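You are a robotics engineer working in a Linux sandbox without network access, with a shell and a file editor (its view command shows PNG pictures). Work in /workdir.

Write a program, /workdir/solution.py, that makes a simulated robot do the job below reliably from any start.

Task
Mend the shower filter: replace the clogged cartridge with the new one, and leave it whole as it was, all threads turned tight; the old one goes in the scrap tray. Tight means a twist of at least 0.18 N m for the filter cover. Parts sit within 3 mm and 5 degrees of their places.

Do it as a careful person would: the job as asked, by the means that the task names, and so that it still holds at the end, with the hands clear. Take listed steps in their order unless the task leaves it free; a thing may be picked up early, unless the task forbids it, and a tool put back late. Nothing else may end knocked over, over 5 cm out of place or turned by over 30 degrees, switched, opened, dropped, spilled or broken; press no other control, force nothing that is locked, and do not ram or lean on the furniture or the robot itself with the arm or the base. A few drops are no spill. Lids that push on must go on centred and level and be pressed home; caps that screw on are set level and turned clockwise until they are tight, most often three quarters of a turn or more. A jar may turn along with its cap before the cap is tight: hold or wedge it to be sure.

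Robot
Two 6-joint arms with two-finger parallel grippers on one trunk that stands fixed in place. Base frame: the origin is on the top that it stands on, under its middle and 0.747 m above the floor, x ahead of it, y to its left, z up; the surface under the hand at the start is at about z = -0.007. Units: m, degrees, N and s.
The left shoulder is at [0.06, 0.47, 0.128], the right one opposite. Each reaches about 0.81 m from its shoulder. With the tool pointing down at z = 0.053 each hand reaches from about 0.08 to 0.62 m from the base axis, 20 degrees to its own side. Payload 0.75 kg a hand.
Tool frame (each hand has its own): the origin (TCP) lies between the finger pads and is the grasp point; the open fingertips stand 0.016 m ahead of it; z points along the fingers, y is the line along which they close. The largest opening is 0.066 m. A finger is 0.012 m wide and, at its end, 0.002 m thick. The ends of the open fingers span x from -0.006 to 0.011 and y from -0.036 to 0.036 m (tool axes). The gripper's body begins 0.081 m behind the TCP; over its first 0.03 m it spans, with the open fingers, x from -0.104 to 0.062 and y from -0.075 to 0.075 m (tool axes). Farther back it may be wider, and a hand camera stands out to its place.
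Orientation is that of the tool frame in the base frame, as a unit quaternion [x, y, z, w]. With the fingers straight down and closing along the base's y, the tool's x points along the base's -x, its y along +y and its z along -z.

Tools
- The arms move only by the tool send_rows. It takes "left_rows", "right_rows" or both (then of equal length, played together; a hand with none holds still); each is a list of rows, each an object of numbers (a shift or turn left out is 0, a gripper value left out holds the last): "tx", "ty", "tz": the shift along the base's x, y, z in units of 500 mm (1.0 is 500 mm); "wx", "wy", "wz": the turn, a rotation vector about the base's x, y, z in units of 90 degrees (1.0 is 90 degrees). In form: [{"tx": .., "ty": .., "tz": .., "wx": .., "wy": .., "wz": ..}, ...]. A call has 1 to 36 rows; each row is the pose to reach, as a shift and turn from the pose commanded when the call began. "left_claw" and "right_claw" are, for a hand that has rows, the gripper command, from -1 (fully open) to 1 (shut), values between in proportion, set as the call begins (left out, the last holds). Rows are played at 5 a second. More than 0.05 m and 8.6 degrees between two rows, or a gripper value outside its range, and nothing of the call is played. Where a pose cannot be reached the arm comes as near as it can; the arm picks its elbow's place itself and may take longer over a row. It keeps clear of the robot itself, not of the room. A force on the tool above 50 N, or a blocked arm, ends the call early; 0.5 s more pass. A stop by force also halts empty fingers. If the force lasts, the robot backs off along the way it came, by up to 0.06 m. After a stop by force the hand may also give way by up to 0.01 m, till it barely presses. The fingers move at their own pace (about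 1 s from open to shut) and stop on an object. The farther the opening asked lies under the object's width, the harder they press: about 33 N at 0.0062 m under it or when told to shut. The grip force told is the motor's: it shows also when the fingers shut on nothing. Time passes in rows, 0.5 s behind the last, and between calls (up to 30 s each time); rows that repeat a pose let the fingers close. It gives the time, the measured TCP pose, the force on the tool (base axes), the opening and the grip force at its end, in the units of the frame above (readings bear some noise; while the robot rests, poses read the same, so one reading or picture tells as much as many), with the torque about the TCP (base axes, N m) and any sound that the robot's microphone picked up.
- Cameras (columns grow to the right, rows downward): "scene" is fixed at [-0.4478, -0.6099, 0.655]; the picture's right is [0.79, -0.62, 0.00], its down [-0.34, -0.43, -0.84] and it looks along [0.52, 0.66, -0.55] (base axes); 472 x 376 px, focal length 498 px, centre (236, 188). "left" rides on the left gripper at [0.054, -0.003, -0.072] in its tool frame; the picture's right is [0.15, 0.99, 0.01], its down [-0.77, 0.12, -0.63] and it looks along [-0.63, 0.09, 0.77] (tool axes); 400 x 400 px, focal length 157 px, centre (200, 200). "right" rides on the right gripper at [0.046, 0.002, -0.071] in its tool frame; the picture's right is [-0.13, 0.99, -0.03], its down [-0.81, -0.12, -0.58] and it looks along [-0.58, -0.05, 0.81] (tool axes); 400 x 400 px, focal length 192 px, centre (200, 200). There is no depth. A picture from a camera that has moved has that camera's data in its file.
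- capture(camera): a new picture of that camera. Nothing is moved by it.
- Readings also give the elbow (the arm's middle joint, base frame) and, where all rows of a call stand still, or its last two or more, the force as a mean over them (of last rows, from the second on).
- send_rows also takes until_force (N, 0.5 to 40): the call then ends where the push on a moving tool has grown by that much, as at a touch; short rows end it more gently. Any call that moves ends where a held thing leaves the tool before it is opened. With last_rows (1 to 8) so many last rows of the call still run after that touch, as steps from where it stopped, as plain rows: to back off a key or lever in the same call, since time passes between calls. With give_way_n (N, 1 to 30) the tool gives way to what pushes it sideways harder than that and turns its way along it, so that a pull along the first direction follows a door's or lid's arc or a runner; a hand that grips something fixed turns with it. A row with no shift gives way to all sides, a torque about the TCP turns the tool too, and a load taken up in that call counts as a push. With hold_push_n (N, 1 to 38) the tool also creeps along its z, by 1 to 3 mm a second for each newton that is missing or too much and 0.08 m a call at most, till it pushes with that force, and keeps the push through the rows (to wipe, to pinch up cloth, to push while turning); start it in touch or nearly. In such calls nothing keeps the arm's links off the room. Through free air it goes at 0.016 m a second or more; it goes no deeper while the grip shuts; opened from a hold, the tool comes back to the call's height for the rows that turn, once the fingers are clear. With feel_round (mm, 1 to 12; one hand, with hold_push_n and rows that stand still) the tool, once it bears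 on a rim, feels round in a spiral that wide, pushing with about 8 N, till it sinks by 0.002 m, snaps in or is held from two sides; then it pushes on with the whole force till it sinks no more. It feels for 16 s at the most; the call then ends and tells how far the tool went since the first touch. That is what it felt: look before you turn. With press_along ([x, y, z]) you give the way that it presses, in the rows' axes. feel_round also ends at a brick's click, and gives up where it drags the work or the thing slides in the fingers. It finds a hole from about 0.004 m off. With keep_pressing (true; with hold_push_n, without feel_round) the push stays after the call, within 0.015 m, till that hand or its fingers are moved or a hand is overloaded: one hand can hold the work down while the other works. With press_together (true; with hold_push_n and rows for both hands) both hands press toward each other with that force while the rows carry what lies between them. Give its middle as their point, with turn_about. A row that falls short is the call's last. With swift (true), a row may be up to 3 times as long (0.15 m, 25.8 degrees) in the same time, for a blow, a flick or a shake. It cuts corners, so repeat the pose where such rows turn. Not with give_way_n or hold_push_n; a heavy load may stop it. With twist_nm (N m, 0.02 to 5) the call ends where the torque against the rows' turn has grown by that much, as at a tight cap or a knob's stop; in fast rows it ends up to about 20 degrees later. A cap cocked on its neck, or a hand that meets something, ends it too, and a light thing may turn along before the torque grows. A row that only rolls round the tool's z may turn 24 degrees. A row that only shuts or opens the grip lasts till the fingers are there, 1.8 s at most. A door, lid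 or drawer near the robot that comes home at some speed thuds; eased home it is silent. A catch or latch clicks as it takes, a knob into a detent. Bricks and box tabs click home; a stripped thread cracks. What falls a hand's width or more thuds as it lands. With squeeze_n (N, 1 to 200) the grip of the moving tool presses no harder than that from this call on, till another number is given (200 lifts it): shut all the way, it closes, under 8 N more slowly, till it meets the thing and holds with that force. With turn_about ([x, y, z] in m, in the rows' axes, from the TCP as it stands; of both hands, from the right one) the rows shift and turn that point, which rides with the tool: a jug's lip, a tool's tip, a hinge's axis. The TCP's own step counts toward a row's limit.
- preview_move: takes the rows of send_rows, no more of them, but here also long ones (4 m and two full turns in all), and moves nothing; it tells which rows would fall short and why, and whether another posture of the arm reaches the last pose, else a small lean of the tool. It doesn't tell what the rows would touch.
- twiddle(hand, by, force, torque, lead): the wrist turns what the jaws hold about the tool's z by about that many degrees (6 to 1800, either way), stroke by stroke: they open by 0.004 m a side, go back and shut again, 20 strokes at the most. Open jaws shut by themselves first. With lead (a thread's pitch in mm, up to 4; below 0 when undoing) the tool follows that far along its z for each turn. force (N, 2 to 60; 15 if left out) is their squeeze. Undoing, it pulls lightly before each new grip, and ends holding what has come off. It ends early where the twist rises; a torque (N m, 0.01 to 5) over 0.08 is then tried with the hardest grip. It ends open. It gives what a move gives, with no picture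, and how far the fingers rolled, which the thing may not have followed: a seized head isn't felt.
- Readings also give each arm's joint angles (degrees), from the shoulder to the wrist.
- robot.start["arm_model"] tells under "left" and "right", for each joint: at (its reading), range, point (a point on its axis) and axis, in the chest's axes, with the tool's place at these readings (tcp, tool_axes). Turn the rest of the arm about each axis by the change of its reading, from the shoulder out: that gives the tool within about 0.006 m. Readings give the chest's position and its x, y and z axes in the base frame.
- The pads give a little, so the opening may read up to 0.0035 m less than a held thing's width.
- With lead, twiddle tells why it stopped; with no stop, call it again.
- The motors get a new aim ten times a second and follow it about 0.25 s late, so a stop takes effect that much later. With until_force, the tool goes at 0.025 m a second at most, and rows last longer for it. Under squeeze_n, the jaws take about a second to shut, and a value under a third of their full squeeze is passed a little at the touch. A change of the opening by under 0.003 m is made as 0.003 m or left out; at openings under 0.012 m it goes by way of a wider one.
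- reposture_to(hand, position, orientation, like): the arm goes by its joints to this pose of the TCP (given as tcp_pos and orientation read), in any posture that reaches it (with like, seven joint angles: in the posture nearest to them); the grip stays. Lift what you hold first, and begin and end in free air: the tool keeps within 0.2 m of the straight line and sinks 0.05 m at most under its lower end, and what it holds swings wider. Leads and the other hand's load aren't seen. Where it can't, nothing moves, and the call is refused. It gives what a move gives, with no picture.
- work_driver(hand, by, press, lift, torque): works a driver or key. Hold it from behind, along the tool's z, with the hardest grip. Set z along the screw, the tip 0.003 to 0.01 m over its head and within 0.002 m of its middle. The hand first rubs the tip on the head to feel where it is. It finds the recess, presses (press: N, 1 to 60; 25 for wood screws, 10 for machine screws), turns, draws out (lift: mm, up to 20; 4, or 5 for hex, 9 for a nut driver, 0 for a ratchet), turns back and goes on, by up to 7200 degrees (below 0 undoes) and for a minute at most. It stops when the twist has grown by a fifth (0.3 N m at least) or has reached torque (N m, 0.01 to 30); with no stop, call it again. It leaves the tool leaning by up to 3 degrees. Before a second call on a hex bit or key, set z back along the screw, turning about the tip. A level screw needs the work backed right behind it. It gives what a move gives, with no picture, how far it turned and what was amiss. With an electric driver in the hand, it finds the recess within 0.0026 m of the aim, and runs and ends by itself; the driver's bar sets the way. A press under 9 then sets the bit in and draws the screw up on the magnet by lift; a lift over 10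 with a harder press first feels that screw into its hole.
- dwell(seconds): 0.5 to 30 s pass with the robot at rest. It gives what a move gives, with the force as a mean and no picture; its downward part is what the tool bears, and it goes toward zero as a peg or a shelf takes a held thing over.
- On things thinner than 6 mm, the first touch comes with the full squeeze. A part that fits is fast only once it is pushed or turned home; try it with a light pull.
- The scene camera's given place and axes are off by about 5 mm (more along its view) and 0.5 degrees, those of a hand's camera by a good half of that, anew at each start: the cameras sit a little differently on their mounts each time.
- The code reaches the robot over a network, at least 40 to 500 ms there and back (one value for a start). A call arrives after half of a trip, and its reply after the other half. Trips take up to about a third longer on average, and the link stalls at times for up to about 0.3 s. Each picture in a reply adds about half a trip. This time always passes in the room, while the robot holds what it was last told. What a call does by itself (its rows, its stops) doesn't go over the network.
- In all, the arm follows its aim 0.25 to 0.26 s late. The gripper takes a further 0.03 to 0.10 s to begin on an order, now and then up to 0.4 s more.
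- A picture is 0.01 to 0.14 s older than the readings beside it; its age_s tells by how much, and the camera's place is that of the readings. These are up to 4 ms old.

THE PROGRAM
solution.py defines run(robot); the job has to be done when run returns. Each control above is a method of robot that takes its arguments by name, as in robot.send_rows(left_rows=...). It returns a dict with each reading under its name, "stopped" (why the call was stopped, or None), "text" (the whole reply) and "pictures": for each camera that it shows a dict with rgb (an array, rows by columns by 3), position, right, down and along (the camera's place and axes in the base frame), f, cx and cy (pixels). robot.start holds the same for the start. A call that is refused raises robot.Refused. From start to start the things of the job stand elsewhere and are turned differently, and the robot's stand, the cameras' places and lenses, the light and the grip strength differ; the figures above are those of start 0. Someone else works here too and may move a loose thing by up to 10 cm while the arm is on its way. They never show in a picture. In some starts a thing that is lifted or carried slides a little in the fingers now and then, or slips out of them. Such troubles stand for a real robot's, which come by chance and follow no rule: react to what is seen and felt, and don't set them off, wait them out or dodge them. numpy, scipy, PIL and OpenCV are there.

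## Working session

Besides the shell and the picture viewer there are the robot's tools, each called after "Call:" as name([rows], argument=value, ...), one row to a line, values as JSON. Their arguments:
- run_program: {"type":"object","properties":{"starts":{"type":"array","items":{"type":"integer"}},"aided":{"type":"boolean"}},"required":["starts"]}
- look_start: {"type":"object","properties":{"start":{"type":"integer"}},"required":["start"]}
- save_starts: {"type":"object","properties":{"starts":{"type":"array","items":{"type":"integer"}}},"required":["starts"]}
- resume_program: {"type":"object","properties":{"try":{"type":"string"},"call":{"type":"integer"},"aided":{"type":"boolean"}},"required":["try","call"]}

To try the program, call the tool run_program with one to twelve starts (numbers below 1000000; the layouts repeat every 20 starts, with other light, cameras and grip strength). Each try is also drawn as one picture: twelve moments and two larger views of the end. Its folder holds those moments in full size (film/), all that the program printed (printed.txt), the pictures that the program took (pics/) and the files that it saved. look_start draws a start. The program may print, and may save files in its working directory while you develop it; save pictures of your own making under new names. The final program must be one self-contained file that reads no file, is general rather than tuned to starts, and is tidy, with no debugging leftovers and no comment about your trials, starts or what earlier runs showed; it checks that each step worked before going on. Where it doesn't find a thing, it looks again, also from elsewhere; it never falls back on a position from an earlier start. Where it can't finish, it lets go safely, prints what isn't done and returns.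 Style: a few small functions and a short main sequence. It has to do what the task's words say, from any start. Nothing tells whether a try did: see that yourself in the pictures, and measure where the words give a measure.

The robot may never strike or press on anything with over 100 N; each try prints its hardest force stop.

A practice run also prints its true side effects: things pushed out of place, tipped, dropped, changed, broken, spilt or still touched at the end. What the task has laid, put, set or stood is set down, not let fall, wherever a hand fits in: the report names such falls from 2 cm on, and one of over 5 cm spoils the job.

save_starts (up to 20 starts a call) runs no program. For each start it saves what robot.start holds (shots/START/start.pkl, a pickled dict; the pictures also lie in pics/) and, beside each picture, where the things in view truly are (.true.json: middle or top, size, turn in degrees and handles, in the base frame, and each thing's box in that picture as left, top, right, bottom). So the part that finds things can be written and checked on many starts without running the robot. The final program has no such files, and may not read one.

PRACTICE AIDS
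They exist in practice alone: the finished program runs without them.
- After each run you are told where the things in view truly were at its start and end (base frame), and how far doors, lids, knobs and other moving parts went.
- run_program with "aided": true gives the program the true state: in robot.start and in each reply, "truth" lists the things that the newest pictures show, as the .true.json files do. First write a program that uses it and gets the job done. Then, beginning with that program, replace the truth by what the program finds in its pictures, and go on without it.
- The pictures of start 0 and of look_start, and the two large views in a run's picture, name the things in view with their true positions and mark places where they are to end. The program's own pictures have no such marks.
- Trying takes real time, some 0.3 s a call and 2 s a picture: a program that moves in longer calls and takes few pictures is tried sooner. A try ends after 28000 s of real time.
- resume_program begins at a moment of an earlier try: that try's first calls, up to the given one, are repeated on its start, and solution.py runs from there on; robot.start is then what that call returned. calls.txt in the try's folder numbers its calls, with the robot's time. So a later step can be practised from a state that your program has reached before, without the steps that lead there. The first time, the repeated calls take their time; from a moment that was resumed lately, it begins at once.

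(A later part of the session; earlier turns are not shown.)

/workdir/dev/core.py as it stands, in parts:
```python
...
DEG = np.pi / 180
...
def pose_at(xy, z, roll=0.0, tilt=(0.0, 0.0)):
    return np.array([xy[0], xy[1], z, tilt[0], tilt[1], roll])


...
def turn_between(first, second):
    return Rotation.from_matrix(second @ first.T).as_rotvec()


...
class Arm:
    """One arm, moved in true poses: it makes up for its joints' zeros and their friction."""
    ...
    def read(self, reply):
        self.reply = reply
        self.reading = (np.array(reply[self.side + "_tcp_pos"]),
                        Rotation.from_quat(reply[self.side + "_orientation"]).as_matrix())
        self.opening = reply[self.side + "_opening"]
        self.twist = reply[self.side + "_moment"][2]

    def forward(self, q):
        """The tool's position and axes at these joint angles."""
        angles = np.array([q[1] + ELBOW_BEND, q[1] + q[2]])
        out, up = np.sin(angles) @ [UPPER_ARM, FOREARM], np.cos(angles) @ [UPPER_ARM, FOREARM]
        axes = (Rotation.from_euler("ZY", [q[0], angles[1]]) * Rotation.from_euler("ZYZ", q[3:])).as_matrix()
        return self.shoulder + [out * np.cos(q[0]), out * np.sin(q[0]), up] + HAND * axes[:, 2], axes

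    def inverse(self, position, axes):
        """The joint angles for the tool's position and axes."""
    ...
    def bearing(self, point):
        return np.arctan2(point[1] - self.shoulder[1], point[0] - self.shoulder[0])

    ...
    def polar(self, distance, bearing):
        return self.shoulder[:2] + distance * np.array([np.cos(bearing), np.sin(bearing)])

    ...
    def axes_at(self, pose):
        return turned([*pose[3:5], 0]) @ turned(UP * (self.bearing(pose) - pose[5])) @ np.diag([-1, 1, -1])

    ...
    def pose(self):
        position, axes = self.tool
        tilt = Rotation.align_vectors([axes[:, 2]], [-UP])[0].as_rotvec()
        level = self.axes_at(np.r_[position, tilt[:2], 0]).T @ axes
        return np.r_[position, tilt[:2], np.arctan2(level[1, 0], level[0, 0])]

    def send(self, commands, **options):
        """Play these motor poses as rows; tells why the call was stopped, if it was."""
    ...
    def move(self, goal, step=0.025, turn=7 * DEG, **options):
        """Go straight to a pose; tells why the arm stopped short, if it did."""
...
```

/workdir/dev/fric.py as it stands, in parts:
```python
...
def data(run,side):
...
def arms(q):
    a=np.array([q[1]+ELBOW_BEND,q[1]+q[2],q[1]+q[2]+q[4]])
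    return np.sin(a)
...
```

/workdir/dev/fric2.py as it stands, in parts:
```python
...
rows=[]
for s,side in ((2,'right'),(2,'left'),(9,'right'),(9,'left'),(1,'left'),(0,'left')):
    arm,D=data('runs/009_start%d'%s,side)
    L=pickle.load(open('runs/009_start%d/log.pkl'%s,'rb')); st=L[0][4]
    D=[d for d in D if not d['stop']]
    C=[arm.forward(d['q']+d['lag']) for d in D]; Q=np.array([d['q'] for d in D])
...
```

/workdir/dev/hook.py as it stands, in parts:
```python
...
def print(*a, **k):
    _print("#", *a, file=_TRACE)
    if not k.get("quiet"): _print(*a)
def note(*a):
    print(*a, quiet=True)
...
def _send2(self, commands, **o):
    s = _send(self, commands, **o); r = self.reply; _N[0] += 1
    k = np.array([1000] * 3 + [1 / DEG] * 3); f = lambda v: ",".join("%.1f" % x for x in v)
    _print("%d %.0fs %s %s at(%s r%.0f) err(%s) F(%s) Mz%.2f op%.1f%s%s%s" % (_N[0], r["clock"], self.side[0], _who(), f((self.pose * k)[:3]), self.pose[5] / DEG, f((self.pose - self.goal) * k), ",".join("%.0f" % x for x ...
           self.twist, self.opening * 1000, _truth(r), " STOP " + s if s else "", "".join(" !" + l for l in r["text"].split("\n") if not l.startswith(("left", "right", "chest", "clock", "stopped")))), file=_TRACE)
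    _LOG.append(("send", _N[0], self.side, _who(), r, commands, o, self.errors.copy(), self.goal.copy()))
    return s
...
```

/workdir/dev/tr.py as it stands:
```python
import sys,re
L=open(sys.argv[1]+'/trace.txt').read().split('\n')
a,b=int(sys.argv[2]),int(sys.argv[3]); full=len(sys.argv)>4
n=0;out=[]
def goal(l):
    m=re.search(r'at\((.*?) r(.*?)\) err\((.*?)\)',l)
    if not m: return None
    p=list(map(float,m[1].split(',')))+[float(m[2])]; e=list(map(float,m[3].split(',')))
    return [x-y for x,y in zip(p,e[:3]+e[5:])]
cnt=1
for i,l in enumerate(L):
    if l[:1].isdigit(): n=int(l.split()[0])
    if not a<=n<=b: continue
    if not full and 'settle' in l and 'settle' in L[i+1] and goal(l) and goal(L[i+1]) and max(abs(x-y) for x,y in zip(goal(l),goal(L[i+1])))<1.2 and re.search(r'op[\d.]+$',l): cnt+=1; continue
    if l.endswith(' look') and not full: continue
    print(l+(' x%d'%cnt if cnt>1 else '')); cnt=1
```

```bash
cd /workdir && python3 - <<'E'
s=open('dev/hook.py').read()
s=s.replace('''if not l.startswith(("left", "right", "chest", "clock", "stopped"))''','''if not l.startswith(("left_", "right_", "left joints", "right joints", "chest", "clock", "stopped", "stops so"))''')
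open('dev/hook.py','w').write(s)
E
cat > dev/exp_fric.py <<'E'


def run(robot):
    right, left = Arm(robot, "right"), Arm(robot, "left")
    rng = np.random.default_rng(1)
    for arm in (left, right):
        arm.move(pose_at(arm.polar(0.25, arm.bearing(arm.pose)), 0.32, arm.pose[5]))
        pos, axes = arm.goal[:3], arm.axes_at(arm.goal)
        r = robot.reposture_to(hand=arm.side, position=pos.tolist(), orientation=Rotation.from_matrix(axes).as_quat().tolist(), like=arm.reply[arm.side + "_joint angles"])
        print(r["text"], pos * 1000)
        arm.read(r); arm.command = (pos, axes)
    for arm in (right, left):
        sg = 1 if arm is right else -1
        arm.move(pose_at(arm.polar(0.25, sg * 88 * DEG), 0.32, 0))
        for k in range(22):
            d = rng.uniform(0.17, 0.4)
            xy = arm.polar(d, sg * rng.uniform(84, 90) * DEG); z = rng.uniform(0.2, 0.28); roll = rng.uniform(-60, 60)
            p = pose_at(xy, z, roll * DEG)
            arm.move(p)
            for j in range(3):
                arm.move(p + np.r_[rng.uniform(-0.015, 0.015, 3), rng.uniform(-3, 3, 3) * DEG], step=0.01)
        arm.move(pose_at(arm.polar(0.36, sg * 88 * DEG), 0.22, 0))
        if arm is right:
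            note("ramp")
            q0 = arm.inverse(*arm.command)
            for a in np.r_[np.arange(0, 2.5, 0.1), np.arange(2.5, -0.5, -0.1), np.arange(-0.5, 1.5, 0.1)]:
                arm.send([arm.forward(q0 + a * DEG)])
        arm.move(pose_at(arm.polar(0.2, arm.bearing(arm.pose)), 0.32, 0))
E
cat dev/core.py dev/exp_fric.py dev/hook.py > solution.py
```

```text
(no output)
```

Call:
run_program(starts=[1,2,9], aided=true)

```text
start 1: the program ran to its end; ended at 369 s after 261 calls; force stops 0; side effects: none; picture: runs/010_start1/film.png
truly, at the start (base frame, m): new cartridge middle [0.169, -0.316, 0.052], turned -59.0 degrees; filter cover middle [0.149, -0.089, 0.106], turned 10.0 degrees; clogged cartridge middle [0.149, -0.089, 0.096], turned -92.0 degrees; scrap top [0.227, 0.209, 0.002], turned -86.0 degrees; cross handle middle [0.29, -0.434, 0.008], turned -19.0 degrees; leaflet middle [0.432, -0.1, 0.136], turned -95.0 degrees; scrap tray middle [0.227, 0.209, 0.014], turned -86.0 degrees
truly, at the end (base frame, m): new cartridge middle [0.169, -0.316, 0.052], turned -59.0 degrees; filter cover middle [0.149, -0.089, 0.106], turned 10.0 degrees; clogged cartridge middle [0.149, -0.089, 0.096], turned -92.0 degrees; scrap top [0.227, 0.209, 0.002], turned -86.0 degrees; scrap tray middle [0.227, 0.209, 0.014], turned -86.0 degrees; cross handle middle [0.29, -0.434, 0.008], turned -19.0 degrees
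clock: 2.1
left_tcp_pos: [0.3122, 0.4701, 0.3165]
left_orientation: [-0.001, 1.0, 0.0, -0.008]
left_force: [6.1, 0.8, 6.9]
left_moment: [0.06, 0.25, 0.01]
left_opening: 0.066
left_grasp_force: 0.1
left_joint angles: [0.0, -17.4, 0.0, 91.2, 0.0, 107.1, 0.1]
left_elbow: [0.0271, 0.47, 0.4318]
right_tcp_pos: [0.2883, -0.3522, 0.3371]
right_orientation: [0.0, 1.0, -0.004, -0.008]
right_force: [-1.1, 0.6, 0.0]
right_moment: [-0.15, 0.1, -0.03]
right_opening: 0.066
right_grasp_force: 0.1
right_joint angles: [27.3, -15.2, 0.0, 85.0, 0.0, 111.2, 27.2]
right_elbow: [0.041, -0.4801, 0.433]
chest position: [0.0, 0.0001, 0.1281]
chest axes: [[1.0, 0.0, 0.0], [0.0, 1.0, 0.0], [0.0, 0.0, 1.0]] [310.  470.2 320. ]
clock: 4.1
left_tcp_pos: [0.3122, 0.4701, 0.3165]
left_orientation: [-0.001, 1.0, 0.0, -0.008]
left_force: [4.7, -0.5, 3.7]
left_moment: [0.07, -0.01, 0.05]
left_opening: 0.066
left_grasp_force: 0.1
left_joint angles: [0.0, -17.4, 0.0, 91.2, 0.0, 107.1, 0.1]
left_elbow: [0.0271, 0.47, 0.4318]
right_tcp_pos: [0.2823, -0.3557, 0.3185]
right_orientation: [-0.002, 1.0, -0.002, -0.002]
right_force: [-0.6, -1.4, 0.3]
right_moment: [0.04, -0.06, 0.01]
right_opening: 0.066
right_grasp_force: 0.1
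right_joint angles: [27.2, -18.0, 0.0, 91.3, -0.1, 107.1, 27.0]
right_elbow: [0.0279, -0.4869, 0.4318]
chest position: [0.0, 0.0001, 0.1281]
chest axes: [[1.0, 0.0, 0.0], [0.0, 1.0, 0.0], [0.0, 0.0, 1.0]] [ 282.2 -355.3  320. ]

start 2: the program ran to its end; ended at 322 s after 261 calls; force stops 0; side effects: none; picture: runs/010_start2/film.png
truly, at the start (base frame, m): new cartridge middle [0.114, -0.236, 0.051], turned -32.0 degrees; filter cover middle [0.187, -0.073, 0.101], turned 29.0 degrees; clogged cartridge middle [0.187, -0.073, 0.092], turned -77.0 degrees; scrap top [0.167, 0.228, 0.004], turned -65.0 degrees; leaflet middle [0.486, -0.126, 0.124], turned -83.0 degrees; scrap tray middle [0.167, 0.228, 0.016], turned -65.0 degrees; cross handle middle [0.389, -0.41, 0.009], turned 47.0 degrees
truly, at the end (base frame, m): new cartridge middle [0.114, -0.236, 0.051], turned -32.0 degrees; filter cover middle [0.187, -0.073, 0.101], turned 29.0 degrees; clogged cartridge middle [0.187, -0.073, 0.092], turned -77.0 degrees; scrap top [0.167, 0.228, 0.004], turned -65.0 degrees; scrap tray middle [0.167, 0.228, 0.016], turned -65.0 degrees
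clock: 3.6
left_tcp_pos: [0.1711, 0.247, 0.3202]
left_orientation: [0.001, 1.0, -0.001, 0.001]
left_force: [0.7, -1.0, 5.1]
left_moment: [0.22, 0.14, 0.05]
left_opening: 0.0659
left_grasp_force: 0.1
left_joint angles: [63.6, -18.3, 0.0, 91.2, 0.0, 107.1, 63.4]
left_elbow: [0.0431, 0.5041, 0.4321]
right_tcp_pos: [0.2824, -0.213, 0.3037]
right_orientation: [-0.003, 1.0, -0.004, -0.003]
right_force: [0.1, -1.2, -1.5]
right_moment: [-0.01, 0.17, 0.05]
right_opening: 0.0659
right_grasp_force: 0.0
right_joint angles: [49.1, -1.6, 0.0, 77.3, 0.1, 104.9, 48.8]
right_elbow: [0.0938, -0.4311, 0.4299]
chest position: [-0.0001, 0.0001, 0.128]
chest axes: [[1.0, 0.0, 0.0], [0.0, 1.0, 0.0], [0.0, 0.0, 1.0]] [172.4 246.7 320. ]
clock: 5.9
left_tcp_pos: [0.1717, 0.2468, 0.3193]
left_orientation: [0.001, 1.0, 0.001, 0.0]
left_force: [-0.9, 0.2, 2.7]
left_moment: [0.0, -0.04, 0.01]
left_opening: 0.0659
left_grasp_force: 0.0
left_joint angles: [63.4, -18.1, 0.0, 91.2, 0.0, 107.1, 63.2]
left_elbow: [0.0441, 0.5031, 0.432]
right_tcp_pos: [0.2229, -0.2818, 0.3197]
right_orientation: [-0.003, 1.0, -0.002, -0.001]
right_force: [1.0, -0.4, 4.4]
right_moment: [-0.2, 0.24, 0.02]
right_opening: 0.0659
right_grasp_force: 0.2
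right_joint angles: [49.2, -18.2, 0.0, 91.2, 0.0, 107.3, 48.7]
right_elbow: [0.0359, -0.498, 0.432]
chest position: [-0.0001, 0.0001, 0.128]
chest axes: [[1.0, 0.0, 0.0], [0.0, 1.0, 0.0], [0.0, 0.0, 1.0]] [ 223.6 -281.   320. ]

start 9: the program ran to its end; ended at 368 s after 261 calls; force stops 0; side effects: none; picture: runs/010_start9/film.png
truly, at the start (base frame, m): new cartridge middle [0.158, -0.275, 0.048], turned -62.0 degrees; filter cover middle [0.175, -0.02, 0.099], turned -91.0 degrees; clogged cartridge middle [0.175, -0.02, 0.09], turned -91.0 degrees; scrap top [0.25, 0.261, 0.0], turned -84.0 degrees; leaflet middle [0.415, -0.118, 0.127], turned -93.0 degrees; scrap tray middle [0.25, 0.261, 0.012], turned -84.0 degrees; cross handle middle [0.37, -0.429, 0.004], turned 56.0 degrees
truly, at the end (base frame, m): new cartridge middle [0.158, -0.275, 0.048], turned -62.0 degrees; filter cover middle [0.175, -0.02, 0.099], turned -91.0 degrees; clogged cartridge middle [0.175, -0.02, 0.09], turned -91.0 degrees; scrap top [0.25, 0.261, 0.0], turned -84.0 degrees; scrap tray middle [0.25, 0.261, 0.012], turned -84.0 degrees; leaflet middle [0.415, -0.118, 0.127], turned -93.0 degrees
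clock: 3.6
left_tcp_pos: [0.2083, 0.2698, 0.3193]
left_orientation: [0.002, 1.0, 0.003, -0.002]
left_force: [0.3, -0.7, 4.4]
left_moment: [0.18, 0.22, -0.04]
left_opening: 0.066
left_grasp_force: 0.1
left_joint angles: [53.5, -18.1, 0.0, 91.2, 0.0, 107.3, 53.3]
left_elbow: [0.0381, 0.499, 0.4319]
right_tcp_pos: [0.2982, -0.1879, 0.2825]
right_orientation: [-0.003, 1.0, -0.004, -0.004]
right_force: [-1.7, -2.2, -1.9]
right_moment: [0.05, -0.07, -0.01]
right_opening: 0.066
right_grasp_force: 0.0
right_joint angles: [49.8, 3.4, 0.0, 75.4, 0.1, 101.9, 49.4]
right_elbow: [0.11, -0.4111, 0.4238]
chest position: [-0.0001, 0.0001, 0.1281]
chest axes: [[1.0, 0.0, 0.0], [0.0, 1.0, 0.0], [0.0, 0.0, 1.0]] [209.  269.3 320. ]
clock: 6.7
left_tcp_pos: [0.2085, 0.2696, 0.3188]
left_orientation: [0.002, 1.0, 0.004, -0.002]
left_force: [-0.3, 1.6, 1.4]
left_moment: [0.01, 0.12, 0.0]
left_opening: 0.066
left_grasp_force: 0.0
left_joint angles: [53.5, -18.0, 0.0, 91.2, 0.0, 107.3, 53.3]
left_elbow: [0.039, 0.4988, 0.4319]
right_tcp_pos: [0.2212, -0.2802, 0.3196]
right_orientation: [-0.003, 1.0, -0.002, 0.001]
right_force: [0.0, -0.9, 3.6]
right_moment: [-0.17, 0.13, 0.02]
right_opening: 0.066
right_grasp_force: 0.0
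right_joint angles: [49.9, -18.3, 0.0, 91.3, -0.2, 107.1, 49.5]
right_elbow: [0.0361, -0.4989, 0.4321]
chest position: [-0.0001, 0.0001, 0.1281]
chest axes: [[1.0, 0.0, 0.0], [0.0, 1.0, 0.0], [0.0, 0.0, 1.0]] [ 221.3 -279.   320. ]
```

```bash
cd /workdir && sed -i "s/009_start/010_start/g; s/((2,'right'),(2,'left'),(9,'right'),(9,'left'),(1,'left'),(0,'left'))/((2,'right'),(2,'left'),(9,'right'),(9,'left'),(1,'left'),(1,'right'))/; s/D=\[d for d in D if not d\['stop'\]\]/D=[d for d in D[2:90] if not d['stop']]/" dev/fric2.py && python3 dev/fric2.py && python3 - <<'E'
import sys; sys.path.insert(0,'dev')
from fric import *
arm,D=data('runs/010_start2','right')
R=D[-76:-1]; q0=R[0]['q']+R[0]['lag']
for d in R[::1][:60]: print('%5.2f'%((d['q']+d['lag']-q0)[0]/DEG),' '.join('%5.2f'%v for v in (d['q']-q0)/DEG),'|',' '.join('%5.2f'%v for v in d['lag']/DEG),d['F'])
E
```

```text
2 right [0.17 1.18 0.04] [ 0.01  0.03  0.03  0.16  0.09  0.42  0.19  0.25  0.23  0.68 -3.54  1.6  -0.69] 0.08956360617469952 [ 282.5 -212.9  303.7] [-0.46 -0.34  0.34]
2 left [0.29 0.35 0.35] [ 0.03  0.02  0.03  0.17 -0.07  0.54  0.16  0.25  0.18  0.24 -3.02  2.1  -0.48] 0.07955746208634012 [287.7  17.4 235.6] [ 1.03 -0.46 -0.23]
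9 right [-0.27 -0.28 -0.15] [-0.03  0.02 -0.05  0.19 -0.06  0.39  0.18  0.25  0.2   0.2  -2.85  2.03 -0.4 ] 0.11520456809867792 [ 298.2 -187.8  282.5] [-0.46 -0.46  0.34]
9 left [0.47 0.41 0.31] [-0.03  0.01 -0.06  0.15  0.07  0.43  0.17  0.26  0.2   0.19 -2.81  1.33 -0.45] 0.09436942620012377 [340.   92.8 234.7] [ 0.69 -0.57 -0.34]
1 left [ 0.42 -0.09  0.08] [-0.05  0.02 -0.05  0.22  0.04  0.5   0.2   0.26  0.16  0.16 -2.25  1.48 -0.45] 0.1286569518448586 [300.7 470.2 324.5] [ 0.11 -0.69  0.  ]
1 right [-0.38  0.24  0.25] [ 0.   -0.01 -0.1   0.18 -0.16  0.45  0.16  0.21  0.2   0.3  -2.95  2.12 -0.49] 0.12846903831225806 [ 289.2 -351.7  337. ] [-0.46 -0.69  0.  ]
 0.00 -0.08  0.30  0.75 -0.00 -0.20 -0.11 |  0.08 -0.30 -0.75  0.00  0.20  0.11 [-1.7 -9.  -4.7]
 0.10 -0.08  0.30  0.75 -0.00 -0.20 -0.11 |  0.18 -0.20 -0.65  0.10  0.30  0.21 [-0.3 -2.1  0.8]
 0.20 -0.07  0.39  0.78  0.15 -0.15 -0.19 |  0.27 -0.19 -0.58  0.05  0.35  0.39 [ 0.1 -4.3 -0.7]
 0.30  0.12  0.68  0.78  0.15  0.21  0.08 |  0.18 -0.38 -0.48  0.15  0.09  0.22 [-0.5 -6.9 -2.6]
 0.40  0.07  0.79  0.67  0.39  0.29  0.10 |  0.33 -0.39 -0.27  0.01  0.11  0.30 [-0.4 -3.2 -0.2]
 0.50  0.19  0.75  0.73  0.31  0.18  0.15 |  0.31 -0.25 -0.23  0.19  0.32  0.35 [ 0.7 -2.5  0.9]
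 0.60  0.52  0.97  0.79  0.32  0.40  0.47 |  0.08 -0.37 -0.19  0.28  0.20  0.13 [ 0.2 -1.6  0.6]
 0.70  0.59  1.09  0.84  0.48  0.55  0.53 |  0.11 -0.39 -0.14  0.22  0.15  0.17 [ 0.1 -3.5 -0.1]
 0.80  0.79  1.08  0.99  0.57  0.64  0.65 |  0.01 -0.28 -0.19  0.23  0.16  0.15 [-0.3 -0.8  0.6]
 0.90  0.76  1.20  1.11  0.72  0.74  0.54 |  0.14 -0.30 -0.21  0.18  0.16  0.36 [-0.1 -1.5  1. ]
 1.00  0.90  1.20  1.08  0.73  0.77  0.68 |  0.10 -0.20 -0.08  0.27  0.23  0.32 [ 0.6 -0.3  3.4]
 1.10  0.89  1.45  1.05  0.97  1.10  0.74 |  0.21 -0.35  0.05  0.13 -0.00  0.36 [ 0.  -2.3  0. ]
 1.20  1.08  1.53  1.11  0.90  1.22  0.85 |  0.12 -0.33  0.09  0.30 -0.02  0.35 [-0.4  1.4  2.9]
 1.30  1.25  1.48  1.38  0.99  1.07  0.85 |  0.05 -0.18 -0.08  0.31  0.23  0.45 [ 0.7 -0.6  2.5]
 1.40  1.21  1.76  1.30  1.24  1.43  1.12 |  0.19 -0.36  0.10  0.16 -0.03  0.28 [ 0.2 -1.6  1.2]
 1.50  1.40  1.74  1.54  1.18  1.45  1.39 |  0.10 -0.24 -0.04  0.32  0.05  0.11 [-0.3  0.8  3.5]
 1.60  1.57  1.76  1.61  1.44  1.44  1.56 |  0.03 -0.16 -0.01  0.16  0.16  0.04 [0.7 0.  2.6]
 1.70  1.50  1.93  1.60  1.68  1.68  1.48 |  0.20 -0.23  0.10  0.02  0.02  0.22 [-0.1 -0.5  1.8]
 1.80  1.53  1.96  1.97  1.68  1.76  1.50 |  0.27 -0.16 -0.17  0.12  0.04  0.30 [1.  1.1 4.1]
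 1.90  1.96  2.07  2.18  1.56  1.60  1.76 | -0.06 -0.17 -0.28  0.34  0.30  0.14 [-0.4 -0.9  1.9]
 2.00  1.90  2.15  2.13  1.80  1.81  1.78 |  0.10 -0.15 -0.13  0.20  0.19  0.22 [ 0.1 -1.3  1.7]
 2.10  2.01  2.48  2.20  1.90  1.98  1.88 |  0.09 -0.38 -0.10  0.20  0.12  0.22 [-0.3 -1.7  0.5]
 2.20  2.07  2.54  2.21  1.91  2.07  1.94 |  0.13 -0.34 -0.01  0.29  0.13  0.26 [0.7 1.2 2.4]
 2.30  2.18  2.58  2.62  2.10  2.09  2.03 |  0.12 -0.28 -0.32  0.20  0.21  0.27 [0.  1.8 3. ]
 2.40  2.27  2.57  2.73  2.19  2.07  2.11 |  0.13 -0.17 -0.33  0.21  0.33  0.29 [0.2 2.5 2.7]
 2.50  2.49  2.64  2.78  2.30  2.19  2.24 |  0.01 -0.14 -0.28  0.20  0.31  0.26 [ 0.  -1.1  1.1]
 2.40  2.47  2.83  2.74  2.31  2.36  2.22 | -0.07 -0.43 -0.34  0.09  0.04  0.18 [ 0.  -6.7 -2.3]
 2.30  2.31  2.85  2.74  2.38  2.44  2.23 | -0.01 -0.55 -0.44 -0.08 -0.14  0.07 [-0.2 -0.4  0.8]
 2.20  2.25  2.81  2.76  2.37  2.28  2.17 | -0.05 -0.61 -0.56 -0.17 -0.08  0.03 [-0.3 -0.3 -0.3]
 2.10  2.13  2.76  2.78  2.35  2.17  2.04 | -0.03 -0.66 -0.68 -0.25 -0.07  0.06 [-0.3 -6.8 -3.6]
 2.00  2.15  2.83  2.60  2.03  2.28  2.09 | -0.15 -0.83 -0.60 -0.03 -0.28 -0.09 [ 0.6 -1.7 -1.6]
 1.90  2.07  2.84  2.39  1.93  2.07  2.02 | -0.17 -0.94 -0.49 -0.03 -0.17 -0.12 [-0.3  0.4 -1. ]
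 1.80  2.02  2.86  2.37  1.93  2.08  2.13 | -0.22 -1.06 -0.57 -0.13 -0.28 -0.33 [-1.  -2.5 -3.4]
 1.70  1.81  2.75  2.48  1.99  1.83  1.99 | -0.11 -1.05 -0.78 -0.29 -0.13 -0.29 [ 0.5 -0.4 -1.3]
 1.60  1.59  2.87  2.11  1.96  1.93  1.77 |  0.01 -1.27 -0.51 -0.36 -0.33 -0.17 [-0.3 -0.7 -4.3]
 1.50  1.53  2.84  2.00  1.52  1.67  1.41 | -0.03 -1.34 -0.50 -0.02 -0.17  0.09 [ 0.4  4.4 -1.9]
 1.40  1.51  2.79  1.87  1.44  1.60  1.48 | -0.11 -1.39 -0.47 -0.04 -0.20 -0.08 [ 0.   0.5 -4.1]
 1.30  1.40  2.83  1.79  1.43  1.65  1.37 | -0.10 -1.53 -0.49 -0.13 -0.35 -0.07 [ 0.1  0.9 -4.1]
 1.20  1.30  2.66  1.81  1.42  1.32  1.27 | -0.10 -1.46 -0.61 -0.22 -0.12 -0.07 [-1.   4.4 -2. ]
 1.10  1.16  2.70  1.71  1.40  1.39  1.13 | -0.06 -1.60 -0.61 -0.30 -0.29 -0.03 [-0.3  2.4 -4.5]
 1.00  1.17  2.63  1.51  1.08  1.33  1.16 | -0.17 -1.63 -0.51 -0.08 -0.33 -0.16 [ 0.2  2.1 -5.1]
 0.90  0.99  2.17  1.65  1.06  0.84  0.89 | -0.09 -1.27 -0.75 -0.16  0.06  0.01 [ 0.   3.9 -1.8]
 0.80  0.86  2.28  1.40  1.05  0.98  0.94 | -0.06 -1.48 -0.60 -0.25 -0.18 -0.14 [-0.9  0.3 -5.7]
 0.70  0.80  2.26  1.24  0.80  0.92  0.72 | -0.10 -1.56 -0.54 -0.10 -0.22 -0.02 [-0.6  3.1 -2.6]
 0.60  0.68  1.93  1.18  0.80  0.67  0.76 | -0.08 -1.33 -0.58 -0.20 -0.07 -0.16 [0.  5.9 0.2]
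 0.50  0.55  1.99  1.12  0.79  0.67  0.64 | -0.05 -1.49 -0.62 -0.29 -0.17 -0.14 [-0.2  0.4 -3.6]
 0.40  0.57  1.84  1.14  0.39  0.55  0.68 | -0.17 -1.44 -0.74  0.01 -0.15 -0.28 [-0.5  2.2 -3.2]
 0.30  0.34  1.84  0.84  0.38  0.53  0.45 | -0.04 -1.54 -0.54 -0.08 -0.23 -0.15 [-0.6 -0.5 -4.6]
 0.20  0.35  1.74  0.81  0.06  0.48  0.47 | -0.15 -1.54 -0.61  0.14 -0.28 -0.27 [ 0.5  4.4 -2.7]
 0.10  0.30  1.57  0.74  0.06  0.24  0.43 | -0.20 -1.47 -0.64  0.04 -0.14 -0.33 [-0.6  5.5 -1.9]
 0.00  0.09  1.61  0.54  0.14  0.33  0.29 | -0.09 -1.61 -0.54 -0.14 -0.33 -0.29 [-0.9  2.5 -4.9]
-0.10 -0.04  1.24  0.53  0.22 -0.02 -0.33 | -0.06 -1.34 -0.63 -0.32 -0.08  0.23 [ 1.1  6.4 -1.1]
-0.20 -0.16  1.21  0.53  0.13 -0.07 -0.44 | -0.04 -1.41 -0.73 -0.33 -0.13  0.24 [-0.2  0.6 -4.5]
-0.30 -0.15  1.26  0.33 -0.11 -0.01 -0.42 | -0.15 -1.56 -0.63 -0.19 -0.29  0.12 [ 0.1  2.7 -3.5]
-0.40 -0.34  0.96  0.31 -0.10 -0.33 -0.61 | -0.06 -1.36 -0.71 -0.30 -0.07  0.21 [ 0.2  4.9 -2.5]
-0.50 -0.39  0.98  0.28 -0.42 -0.34 -0.66 | -0.11 -1.48 -0.78 -0.08 -0.16  0.16 [ 0.3  4.7 -2.2]
-0.40 -0.41  0.96  0.30 -0.42 -0.34 -0.67 |  0.01 -1.36 -0.70  0.02 -0.06  0.27 [ 0.9  2.8 -2.7]
-0.30 -0.38  0.92  0.35 -0.34 -0.43 -0.64 |  0.08 -1.22 -0.65  0.04  0.13  0.34 [-0.6  1.8 -2.7]
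-0.20 -0.38  0.92  0.35 -0.34 -0.43 -0.64 |  0.18 -1.12 -0.55  0.14  0.23  0.44 [0.6 7.5 0.5]
-0.10 -0.11  0.91  0.35 -0.33 -0.41 -0.38 |  0.01 -1.01 -0.45  0.23  0.31  0.28 [0.7 7.1 0.1]
```

```bash
cd /workdir && grep -n "^# " runs/008_start9/trace.txt | cut -c1-120 | tail -12; python3 dev/tr.py runs/008_start9 130 150 | cut -c1-230; python3 -c "
import json
for t in json.load(open('shots/1/pics/000_scene.true.json')): print(t)
" | cut -c1-250
```

```text
1:#  new(158,-275,48 y-62 t0) cov(175,-20,99 y-91 t0) old(175,-20,90 y-91 t0) tray(250,261,12 y-84 t0)
18:# left 0.5392927308447937 [ 0.   0.3  0.4  0.4 -1.5  1.7] [-5.4  1.7  4.9]
31:# right 0.6932432432432433 [ 0.  -0.3  0.4 -5.3  0.9 -0.4] [-5.7  0.  -0. ]
42:# right 0.5715137067938022 [ 0.  -0.4  0.6 -5.3  0.7 -0.3] [-5.7 -0.1  6.5]
43:# bore [181. -28. 145.] 0.74181336 {'name': 'clogged cartridge', 'centre': [0.175, -0.02, 0.09], 'size': [0.042, 0.04
202:# left bore [178.5 -18.  141. ] 0.91074735 0.0
211:# scale 1.02020202020202 table 0.0021717171717171857
248:# new [ 157.  -282.   102.2] 0.94761974 0.1041919191919192
278:# seat 0.14580855611018428 0.12500000000000003
325:# cover on 0.16050516337736476 0.1359
494:# clock: 789.7
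131 201s r settle at(180.8,-27.3,137.5 r0) err(-0.2,0.7,1.6,0.4,-0.1,0.1) F(-1,-6,-0) Mz-0.07 op65.5 x2
136 208s r settle at(181.9,-27.1,135.8 r70) err(0.9,0.9,-0.1,0.7,-0.1,-0.1) F(4,14,1) Mz0.01 op65.5 x5
141 215s r settle at(181.0,-27.9,137.0 r140) err(-0.0,0.1,1.1,0.2,0.3,0.0) F(4,14,-0) Mz-0.01 op65.5 x5
142 217s r grip at(181.1,-28.5,136.8 r140) err(0.1,-0.5,0.9,0.3,0.2,-0.0) F(-0,2,-0) Mz-0.02 op56.4
144 220s r  at(181.4,-27.7,137.5 r69) err(0.4,0.3,-0.4,0.0,-0.6,-0.7) F(-1,-2,1) Mz0.02 op56.4 cov(175,-19,106 y96 t0)
145 223s r  at(184.0,-28.5,137.5 r0) err(3.0,-0.5,-1.0,0.7,1.3,0.0) F(-2,-6,-3) Mz-0.04 op56.4 cov(176,-20,106 y165 t2)
146 226s r  at(183.1,-26.9,138.8 r-70) err(2.1,1.1,-0.3,-0.4,0.7,-0.4) F(0,-0,0) Mz-0.07 op56.4 cov(176,-19,107 y-125 t2)
147 229s r  at(181.0,-27.3,139.0 r-140) err(-0.0,0.7,-0.7,-0.4,0.2,-0.2) F(3,18,0) Mz-0.05 op56.4 cov(174,-20,107 y-55 t1)
148 230s r  at(182.1,-27.9,151.1 r-140) err(1.1,0.1,4.0,-1.1,-0.1,-0.3) F(1,4,-4) Mz0.01 op56.4 cov(176,-20,120 y-55 t2)
149 231s r settle at(178.7,-27.2,167.2 r-140) err(-2.3,0.8,1.3,-1.1,1.1,0.4) F(-0,2,-7) Mz-0.02 op56.4 cov(172,-19,136 y-55 t1)
150 232s r settle at(180.9,-29.4,169.7 r-140) err(-0.1,-1.4,3.8,-0.5,-0.0,-0.1) F(5,16,2) Mz-0.01 op57.4 cov(175,-21,138 y-55 t1)
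time_s
things
```

```bash
cd /workdir && n=$(grep -n "^# seat" runs/008_start9/trace.txt | cut -d: -f1); sed -n "$((n-14)),$((n+4))p" runs/008_start9/trace.txt | cut -c1-170
```

```text
256 362s r settle at(180.1,-28.9,182.7 r90) err(-0.9,-0.9,-2.3,0.0,0.1,-0.1) F(3,16,3) Mz0.09 op40.5 new(175,-21,147 y-140 t0)
257 363s r settle at(185.1,-26.3,153.5 r90) err(4.1,1.7,-1.5,0.0,-1.0,0.5) F(0,1,3) Mz0.05 op40.5 new(180,-18,118 y-141 t2)
258 364s r settle at(181.7,-27.8,152.8 r90) err(0.7,0.2,-2.2,-0.3,-0.1,0.4) F(4,12,-3) Mz-0.02 op40.5 new(176,-20,117 y-141 t1)
259 366s r settle at(181.7,-27.8,154.9 r90) err(0.7,0.2,-0.1,-0.1,-0.2,0.0) F(3,12,-1) Mz-0.06 op40.5 new(176,-20,119 y-141 t1)
260 r  look new(176,-21,119 y-141 t1)
261 367s r lower at(180.4,-27.6,154.9 r90) err(-0.6,0.4,1.9,0.2,0.1,0.2) F(4,13,1) Mz0.04 op40.5 new(175,-19,119 y-141 t0)
262 368s r lower at(182.8,-27.6,151.1 r89) err(1.8,0.4,0.1,-0.0,-0.5,-0.6) F(1,0,3) Mz0.02 op40.5 new(178,-20,115 y-140 t1)
263 369s r lower at(183.3,-27.4,150.4 r90) err(2.3,0.6,1.4,0.0,-0.1,-0.1) F(1,3,10) Mz0.13 op40.5 new(178,-20,114 y-141 t1)
264 370s r lower at(178.2,-27.5,149.3 r90) err(-2.8,0.5,2.3,0.2,-0.1,0.0) F(3,14,2) Mz0.02 op40.5 new(173,-19,113 y-140 t1)
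265 371s r lower at(179.0,-27.6,146.0 r90) err(-2.0,0.4,1.0,0.2,-0.1,0.2) F(-2,-5,4) Mz0.03 op40.5 new(174,-20,110 y-141 t1)
266 372s r lower at(179.1,-27.7,146.0 r90) err(-1.9,0.3,3.0,0.3,0.0,0.2) F(1,4,15) Mz0.06 op40.5
267 373s r lower at(179.2,-27.9,145.9 r90) err(-1.8,0.1,4.9,0.5,0.1,0.1) F(1,3,17) Mz0.04 op40.5
268 374s r lower at(179.1,-28.0,145.8 r90) err(-1.9,-0.0,6.8,0.6,-0.0,0.1) F(0,3,16) Mz0.01 op40.5
269 375s r lower at(179.1,-28.0,145.8 r90) err(-1.9,-0.0,8.8,0.6,-0.0,0.1) F(-1,0,19) Mz-0.03 op40.5
# seat 0.14580855611018428 0.12500000000000003
270 r  look
271 376s r  at(179.1,-27.7,145.9 r90) err(-1.9,0.3,0.0,0.3,0.0,0.1) F(-4,-10,-1) Mz-0.19 op40.5
272 378s r release at(181.8,-29.2,144.4 r90) err(0.8,-1.2,-1.4,-0.5,-0.3,-0.3) F(-3,-9,-2) Mz-0.05 op65.5
273 380s r  at(180.2,-28.5,185.1 r90) err(-0.8,-0.5,0.1,0.0,0.0,-0.4) F(-1,2,-5) Mz-0.02 op65.5
```

```bash
cd /workdir && python3 -c "
import json
for t in json.load(open('shots/1/pics/000_scene.true.json'))['things']: print(t)
" | cut -c1-250; cat > dev/fric3.py <<'E'
from fric import *
for s,side in ((2,'right'),(2,'left'),(9,'right'),(1,'right')):
    arm,D=data('runs/010_start%d'%s,side); D=D[2:]
    def jac(q):
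        p,a=arm.forward(q); J=[]
        for j in range(6):
            p2,a2=arm.forward(q+1e-5*np.eye(6)[j]); J.append(np.r_[p2-p,turn_between(a,a2)]/1e-5)
        return np.array(J)
    T=np.array([-jac(d['q'])[:,:3]@d['F'] for d in D]); T2=np.array([-jac(d['q'])[:,3:]@d['M'] for d in D]); G=np.array([d['lag'] for d in D]); A=np.array([arms(d['q']) for d in D])
    out=[]
    for j in range(6):
        X=np.c_[G[:,j],A[:,:2],np.ones(len(D))]; y=T[:,j] if j<3 else T2[:,j]
        c=np.linalg.lstsq(X,y,rcond=None)[0]; out.append('%.0f(%.2f/%.2f)'%(c[0],np.std(X@c-y),np.std(y)))
    print(s,side,*out)
E
python3 dev/fric3.py;  n=$(grep -n "^# cover on" runs/008_start9/trace.txt | cut -d: -f1); sed -n "$((n-10)),$((n+6))p" runs/008_start9/trace.txt | cut -c1-170
```

```text
{'name': 'new cartridge', 'centre': [0.169, -0.316, 0.052], 'size': [0.043, 0.043, 0.108], 'yaw': -59.0, 'tilt': 0, 'foot_top_z': [-0.001, 0.106], 'box': [297, 275, 319, 313]}
{'name': 'filter cover', 'centre': [0.149, -0.089, 0.106], 'size': [0.06, 0.06, 0.1], 'yaw': 10.0, 'tilt': 0, 'foot_top_z': [0.056, 0.156], 'box': [212, 221, 237, 264]}
{'name': 'clogged cartridge', 'centre': [0.149, -0.089, 0.096], 'size': [0.043, 0.043, 0.108], 'yaw': -92.0, 'tilt': 0, 'foot_top_z': [0.042, 0.149], 'box': [216, 225, 234, 257]}
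{'name': 'scrap', 'top': [0.227, 0.209, 0.002], 'size': [0.146, 0.129], 'yaw': -86.0}
{'name': 'cross handle', 'centre': [0.29, -0.434, 0.008], 'size': [0.056, 0.056, 0.018], 'yaw': -19.0, 'tilt': 0, 'foot_top_z': [-0.001, 0.017]}
{'name': 'leaflet', 'centre': [0.432, -0.1, 0.136], 'size': [0.434, 0.199, 0.274], 'yaw': -95.0, 'tilt': 0, 'foot_top_z': [-0.001, 0.273], 'box': [206, 85, 375, 262]}
{'name': 'scrap tray', 'centre': [0.227, 0.209, 0.014], 'size': [0.151, 0.135, 0.031], 'yaw': -86.0, 'tilt': 0, 'foot_top_z': [-0.001, 0.029], 'box': [121, 168, 190, 222]}
2 right 16(0.16/0.17) 38(0.72/0.81) 235(1.11/1.91) 21(0.07/0.10) 40(0.17/0.25) 3(0.03/0.03)
2 left 15(0.17/0.18) -26(0.75/0.83) 292(0.84/2.98) 17(0.05/0.08) 45(0.13/0.25) 2(0.02/0.03)
9 right 26(0.18/0.21) 39(0.78/0.87) 209(1.30/2.00) 18(0.06/0.09) 36(0.19/0.27) 2(0.03/0.03)
1 right 19(0.17/0.19) 34(0.87/0.93) 198(1.33/2.24) 14(0.06/0.07) 28(0.18/0.22) 2(0.02/0.02)
306 426s r settle at(179.2,-27.0,225.0 r-140) err(-1.8,1.0,-0.9,-0.3,-0.8,-0.4) F(4,16,5) Mz0.07 op0.0
307 427s r settle at(180.1,-27.2,224.6 r-140) err(-0.9,0.8,-1.3,-0.1,-0.2,0.2) F(2,10,1) Mz-0.01 op0.0
308 429s r settle at(183.0,-25.7,173.8 r-140) err(2.0,2.3,17.9,2.5,-0.4,-0.1) F(2,4,29) Mz0.02 op0.0 new(175,-17,103 y-141 t3)
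309 430s r settle at(184.7,-28.6,168.5 r-140) err(3.7,-0.6,12.6,1.8,-0.7,-0.4) F(0,0,31) Mz0.06 op0.0 new(176,-19,98 y-141 t2)
310 432s r settle at(181.5,-31.1,162.4 r-140) err(0.5,-3.1,6.5,0.3,-0.5,0.2) F(-2,-9,28) Mz0.04 op0.0 new(174,-20,92 y-141 t1)
311 433s r settle at(181.6,-26.1,160.7 r-140) err(0.6,1.9,4.8,0.5,-0.2,0.2) F(-4,-20,24) Mz-0.02 op0.0 new(174,-18,90 y-141 t2)
312 434s r settle at(181.7,-25.9,160.6 r-140) err(0.7,2.1,4.7,0.6,-0.1,0.2) F(4,7,43) Mz0.04 op0.0
313 r  look
314 435s r lower at(181.7,-26.0,160.5 r-140) err(0.7,2.0,6.6,0.9,-0.2,0.2) F(3,8,47) Mz0.01 op0.0
315 r  look
# cover on 0.16050516337736476 0.1359
316 439s r  at(181.5,-28.8,159.7 r-121) err(0.5,-0.8,2.3,0.3,0.2,-1.3) F(4,8,42) Mz0.28 op0.0 new(174,-19,90 y-142 t0)
317 442s r  at(181.1,-27.1,159.8 r-102) err(0.1,0.9,2.6,0.7,-0.0,-1.8) F(2,1,42) Mz0.31 op0.0 new(174,-20,90 y-142 t0)
318 444s r  at(181.5,-25.7,159.6 r-83) err(0.5,2.3,2.6,1.0,-0.1,-2.5) F(1,4,34) Mz0.37 op0.0
319 447s r  at(182.9,-24.1,160.0 r-63) err(1.9,3.9,3.2,1.7,-0.2,-2.6) F(6,14,39) Mz0.41 op0.0
320 451s r  at(185.0,-23.4,160.1 r-42) err(4.0,4.6,3.5,2.4,-0.3,-2.2) F(8,20,42) Mz0.39 op0.0 new(174,-20,90 y-142 t1)
321 453s r  at(187.9,-23.0,160.4 r-22) err(6.9,5.0,3.8,2.4,-0.4,-1.5) F(2,-1,22) Mz0.23 op0.0 new(174,-20,90 y-142 t0)
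```

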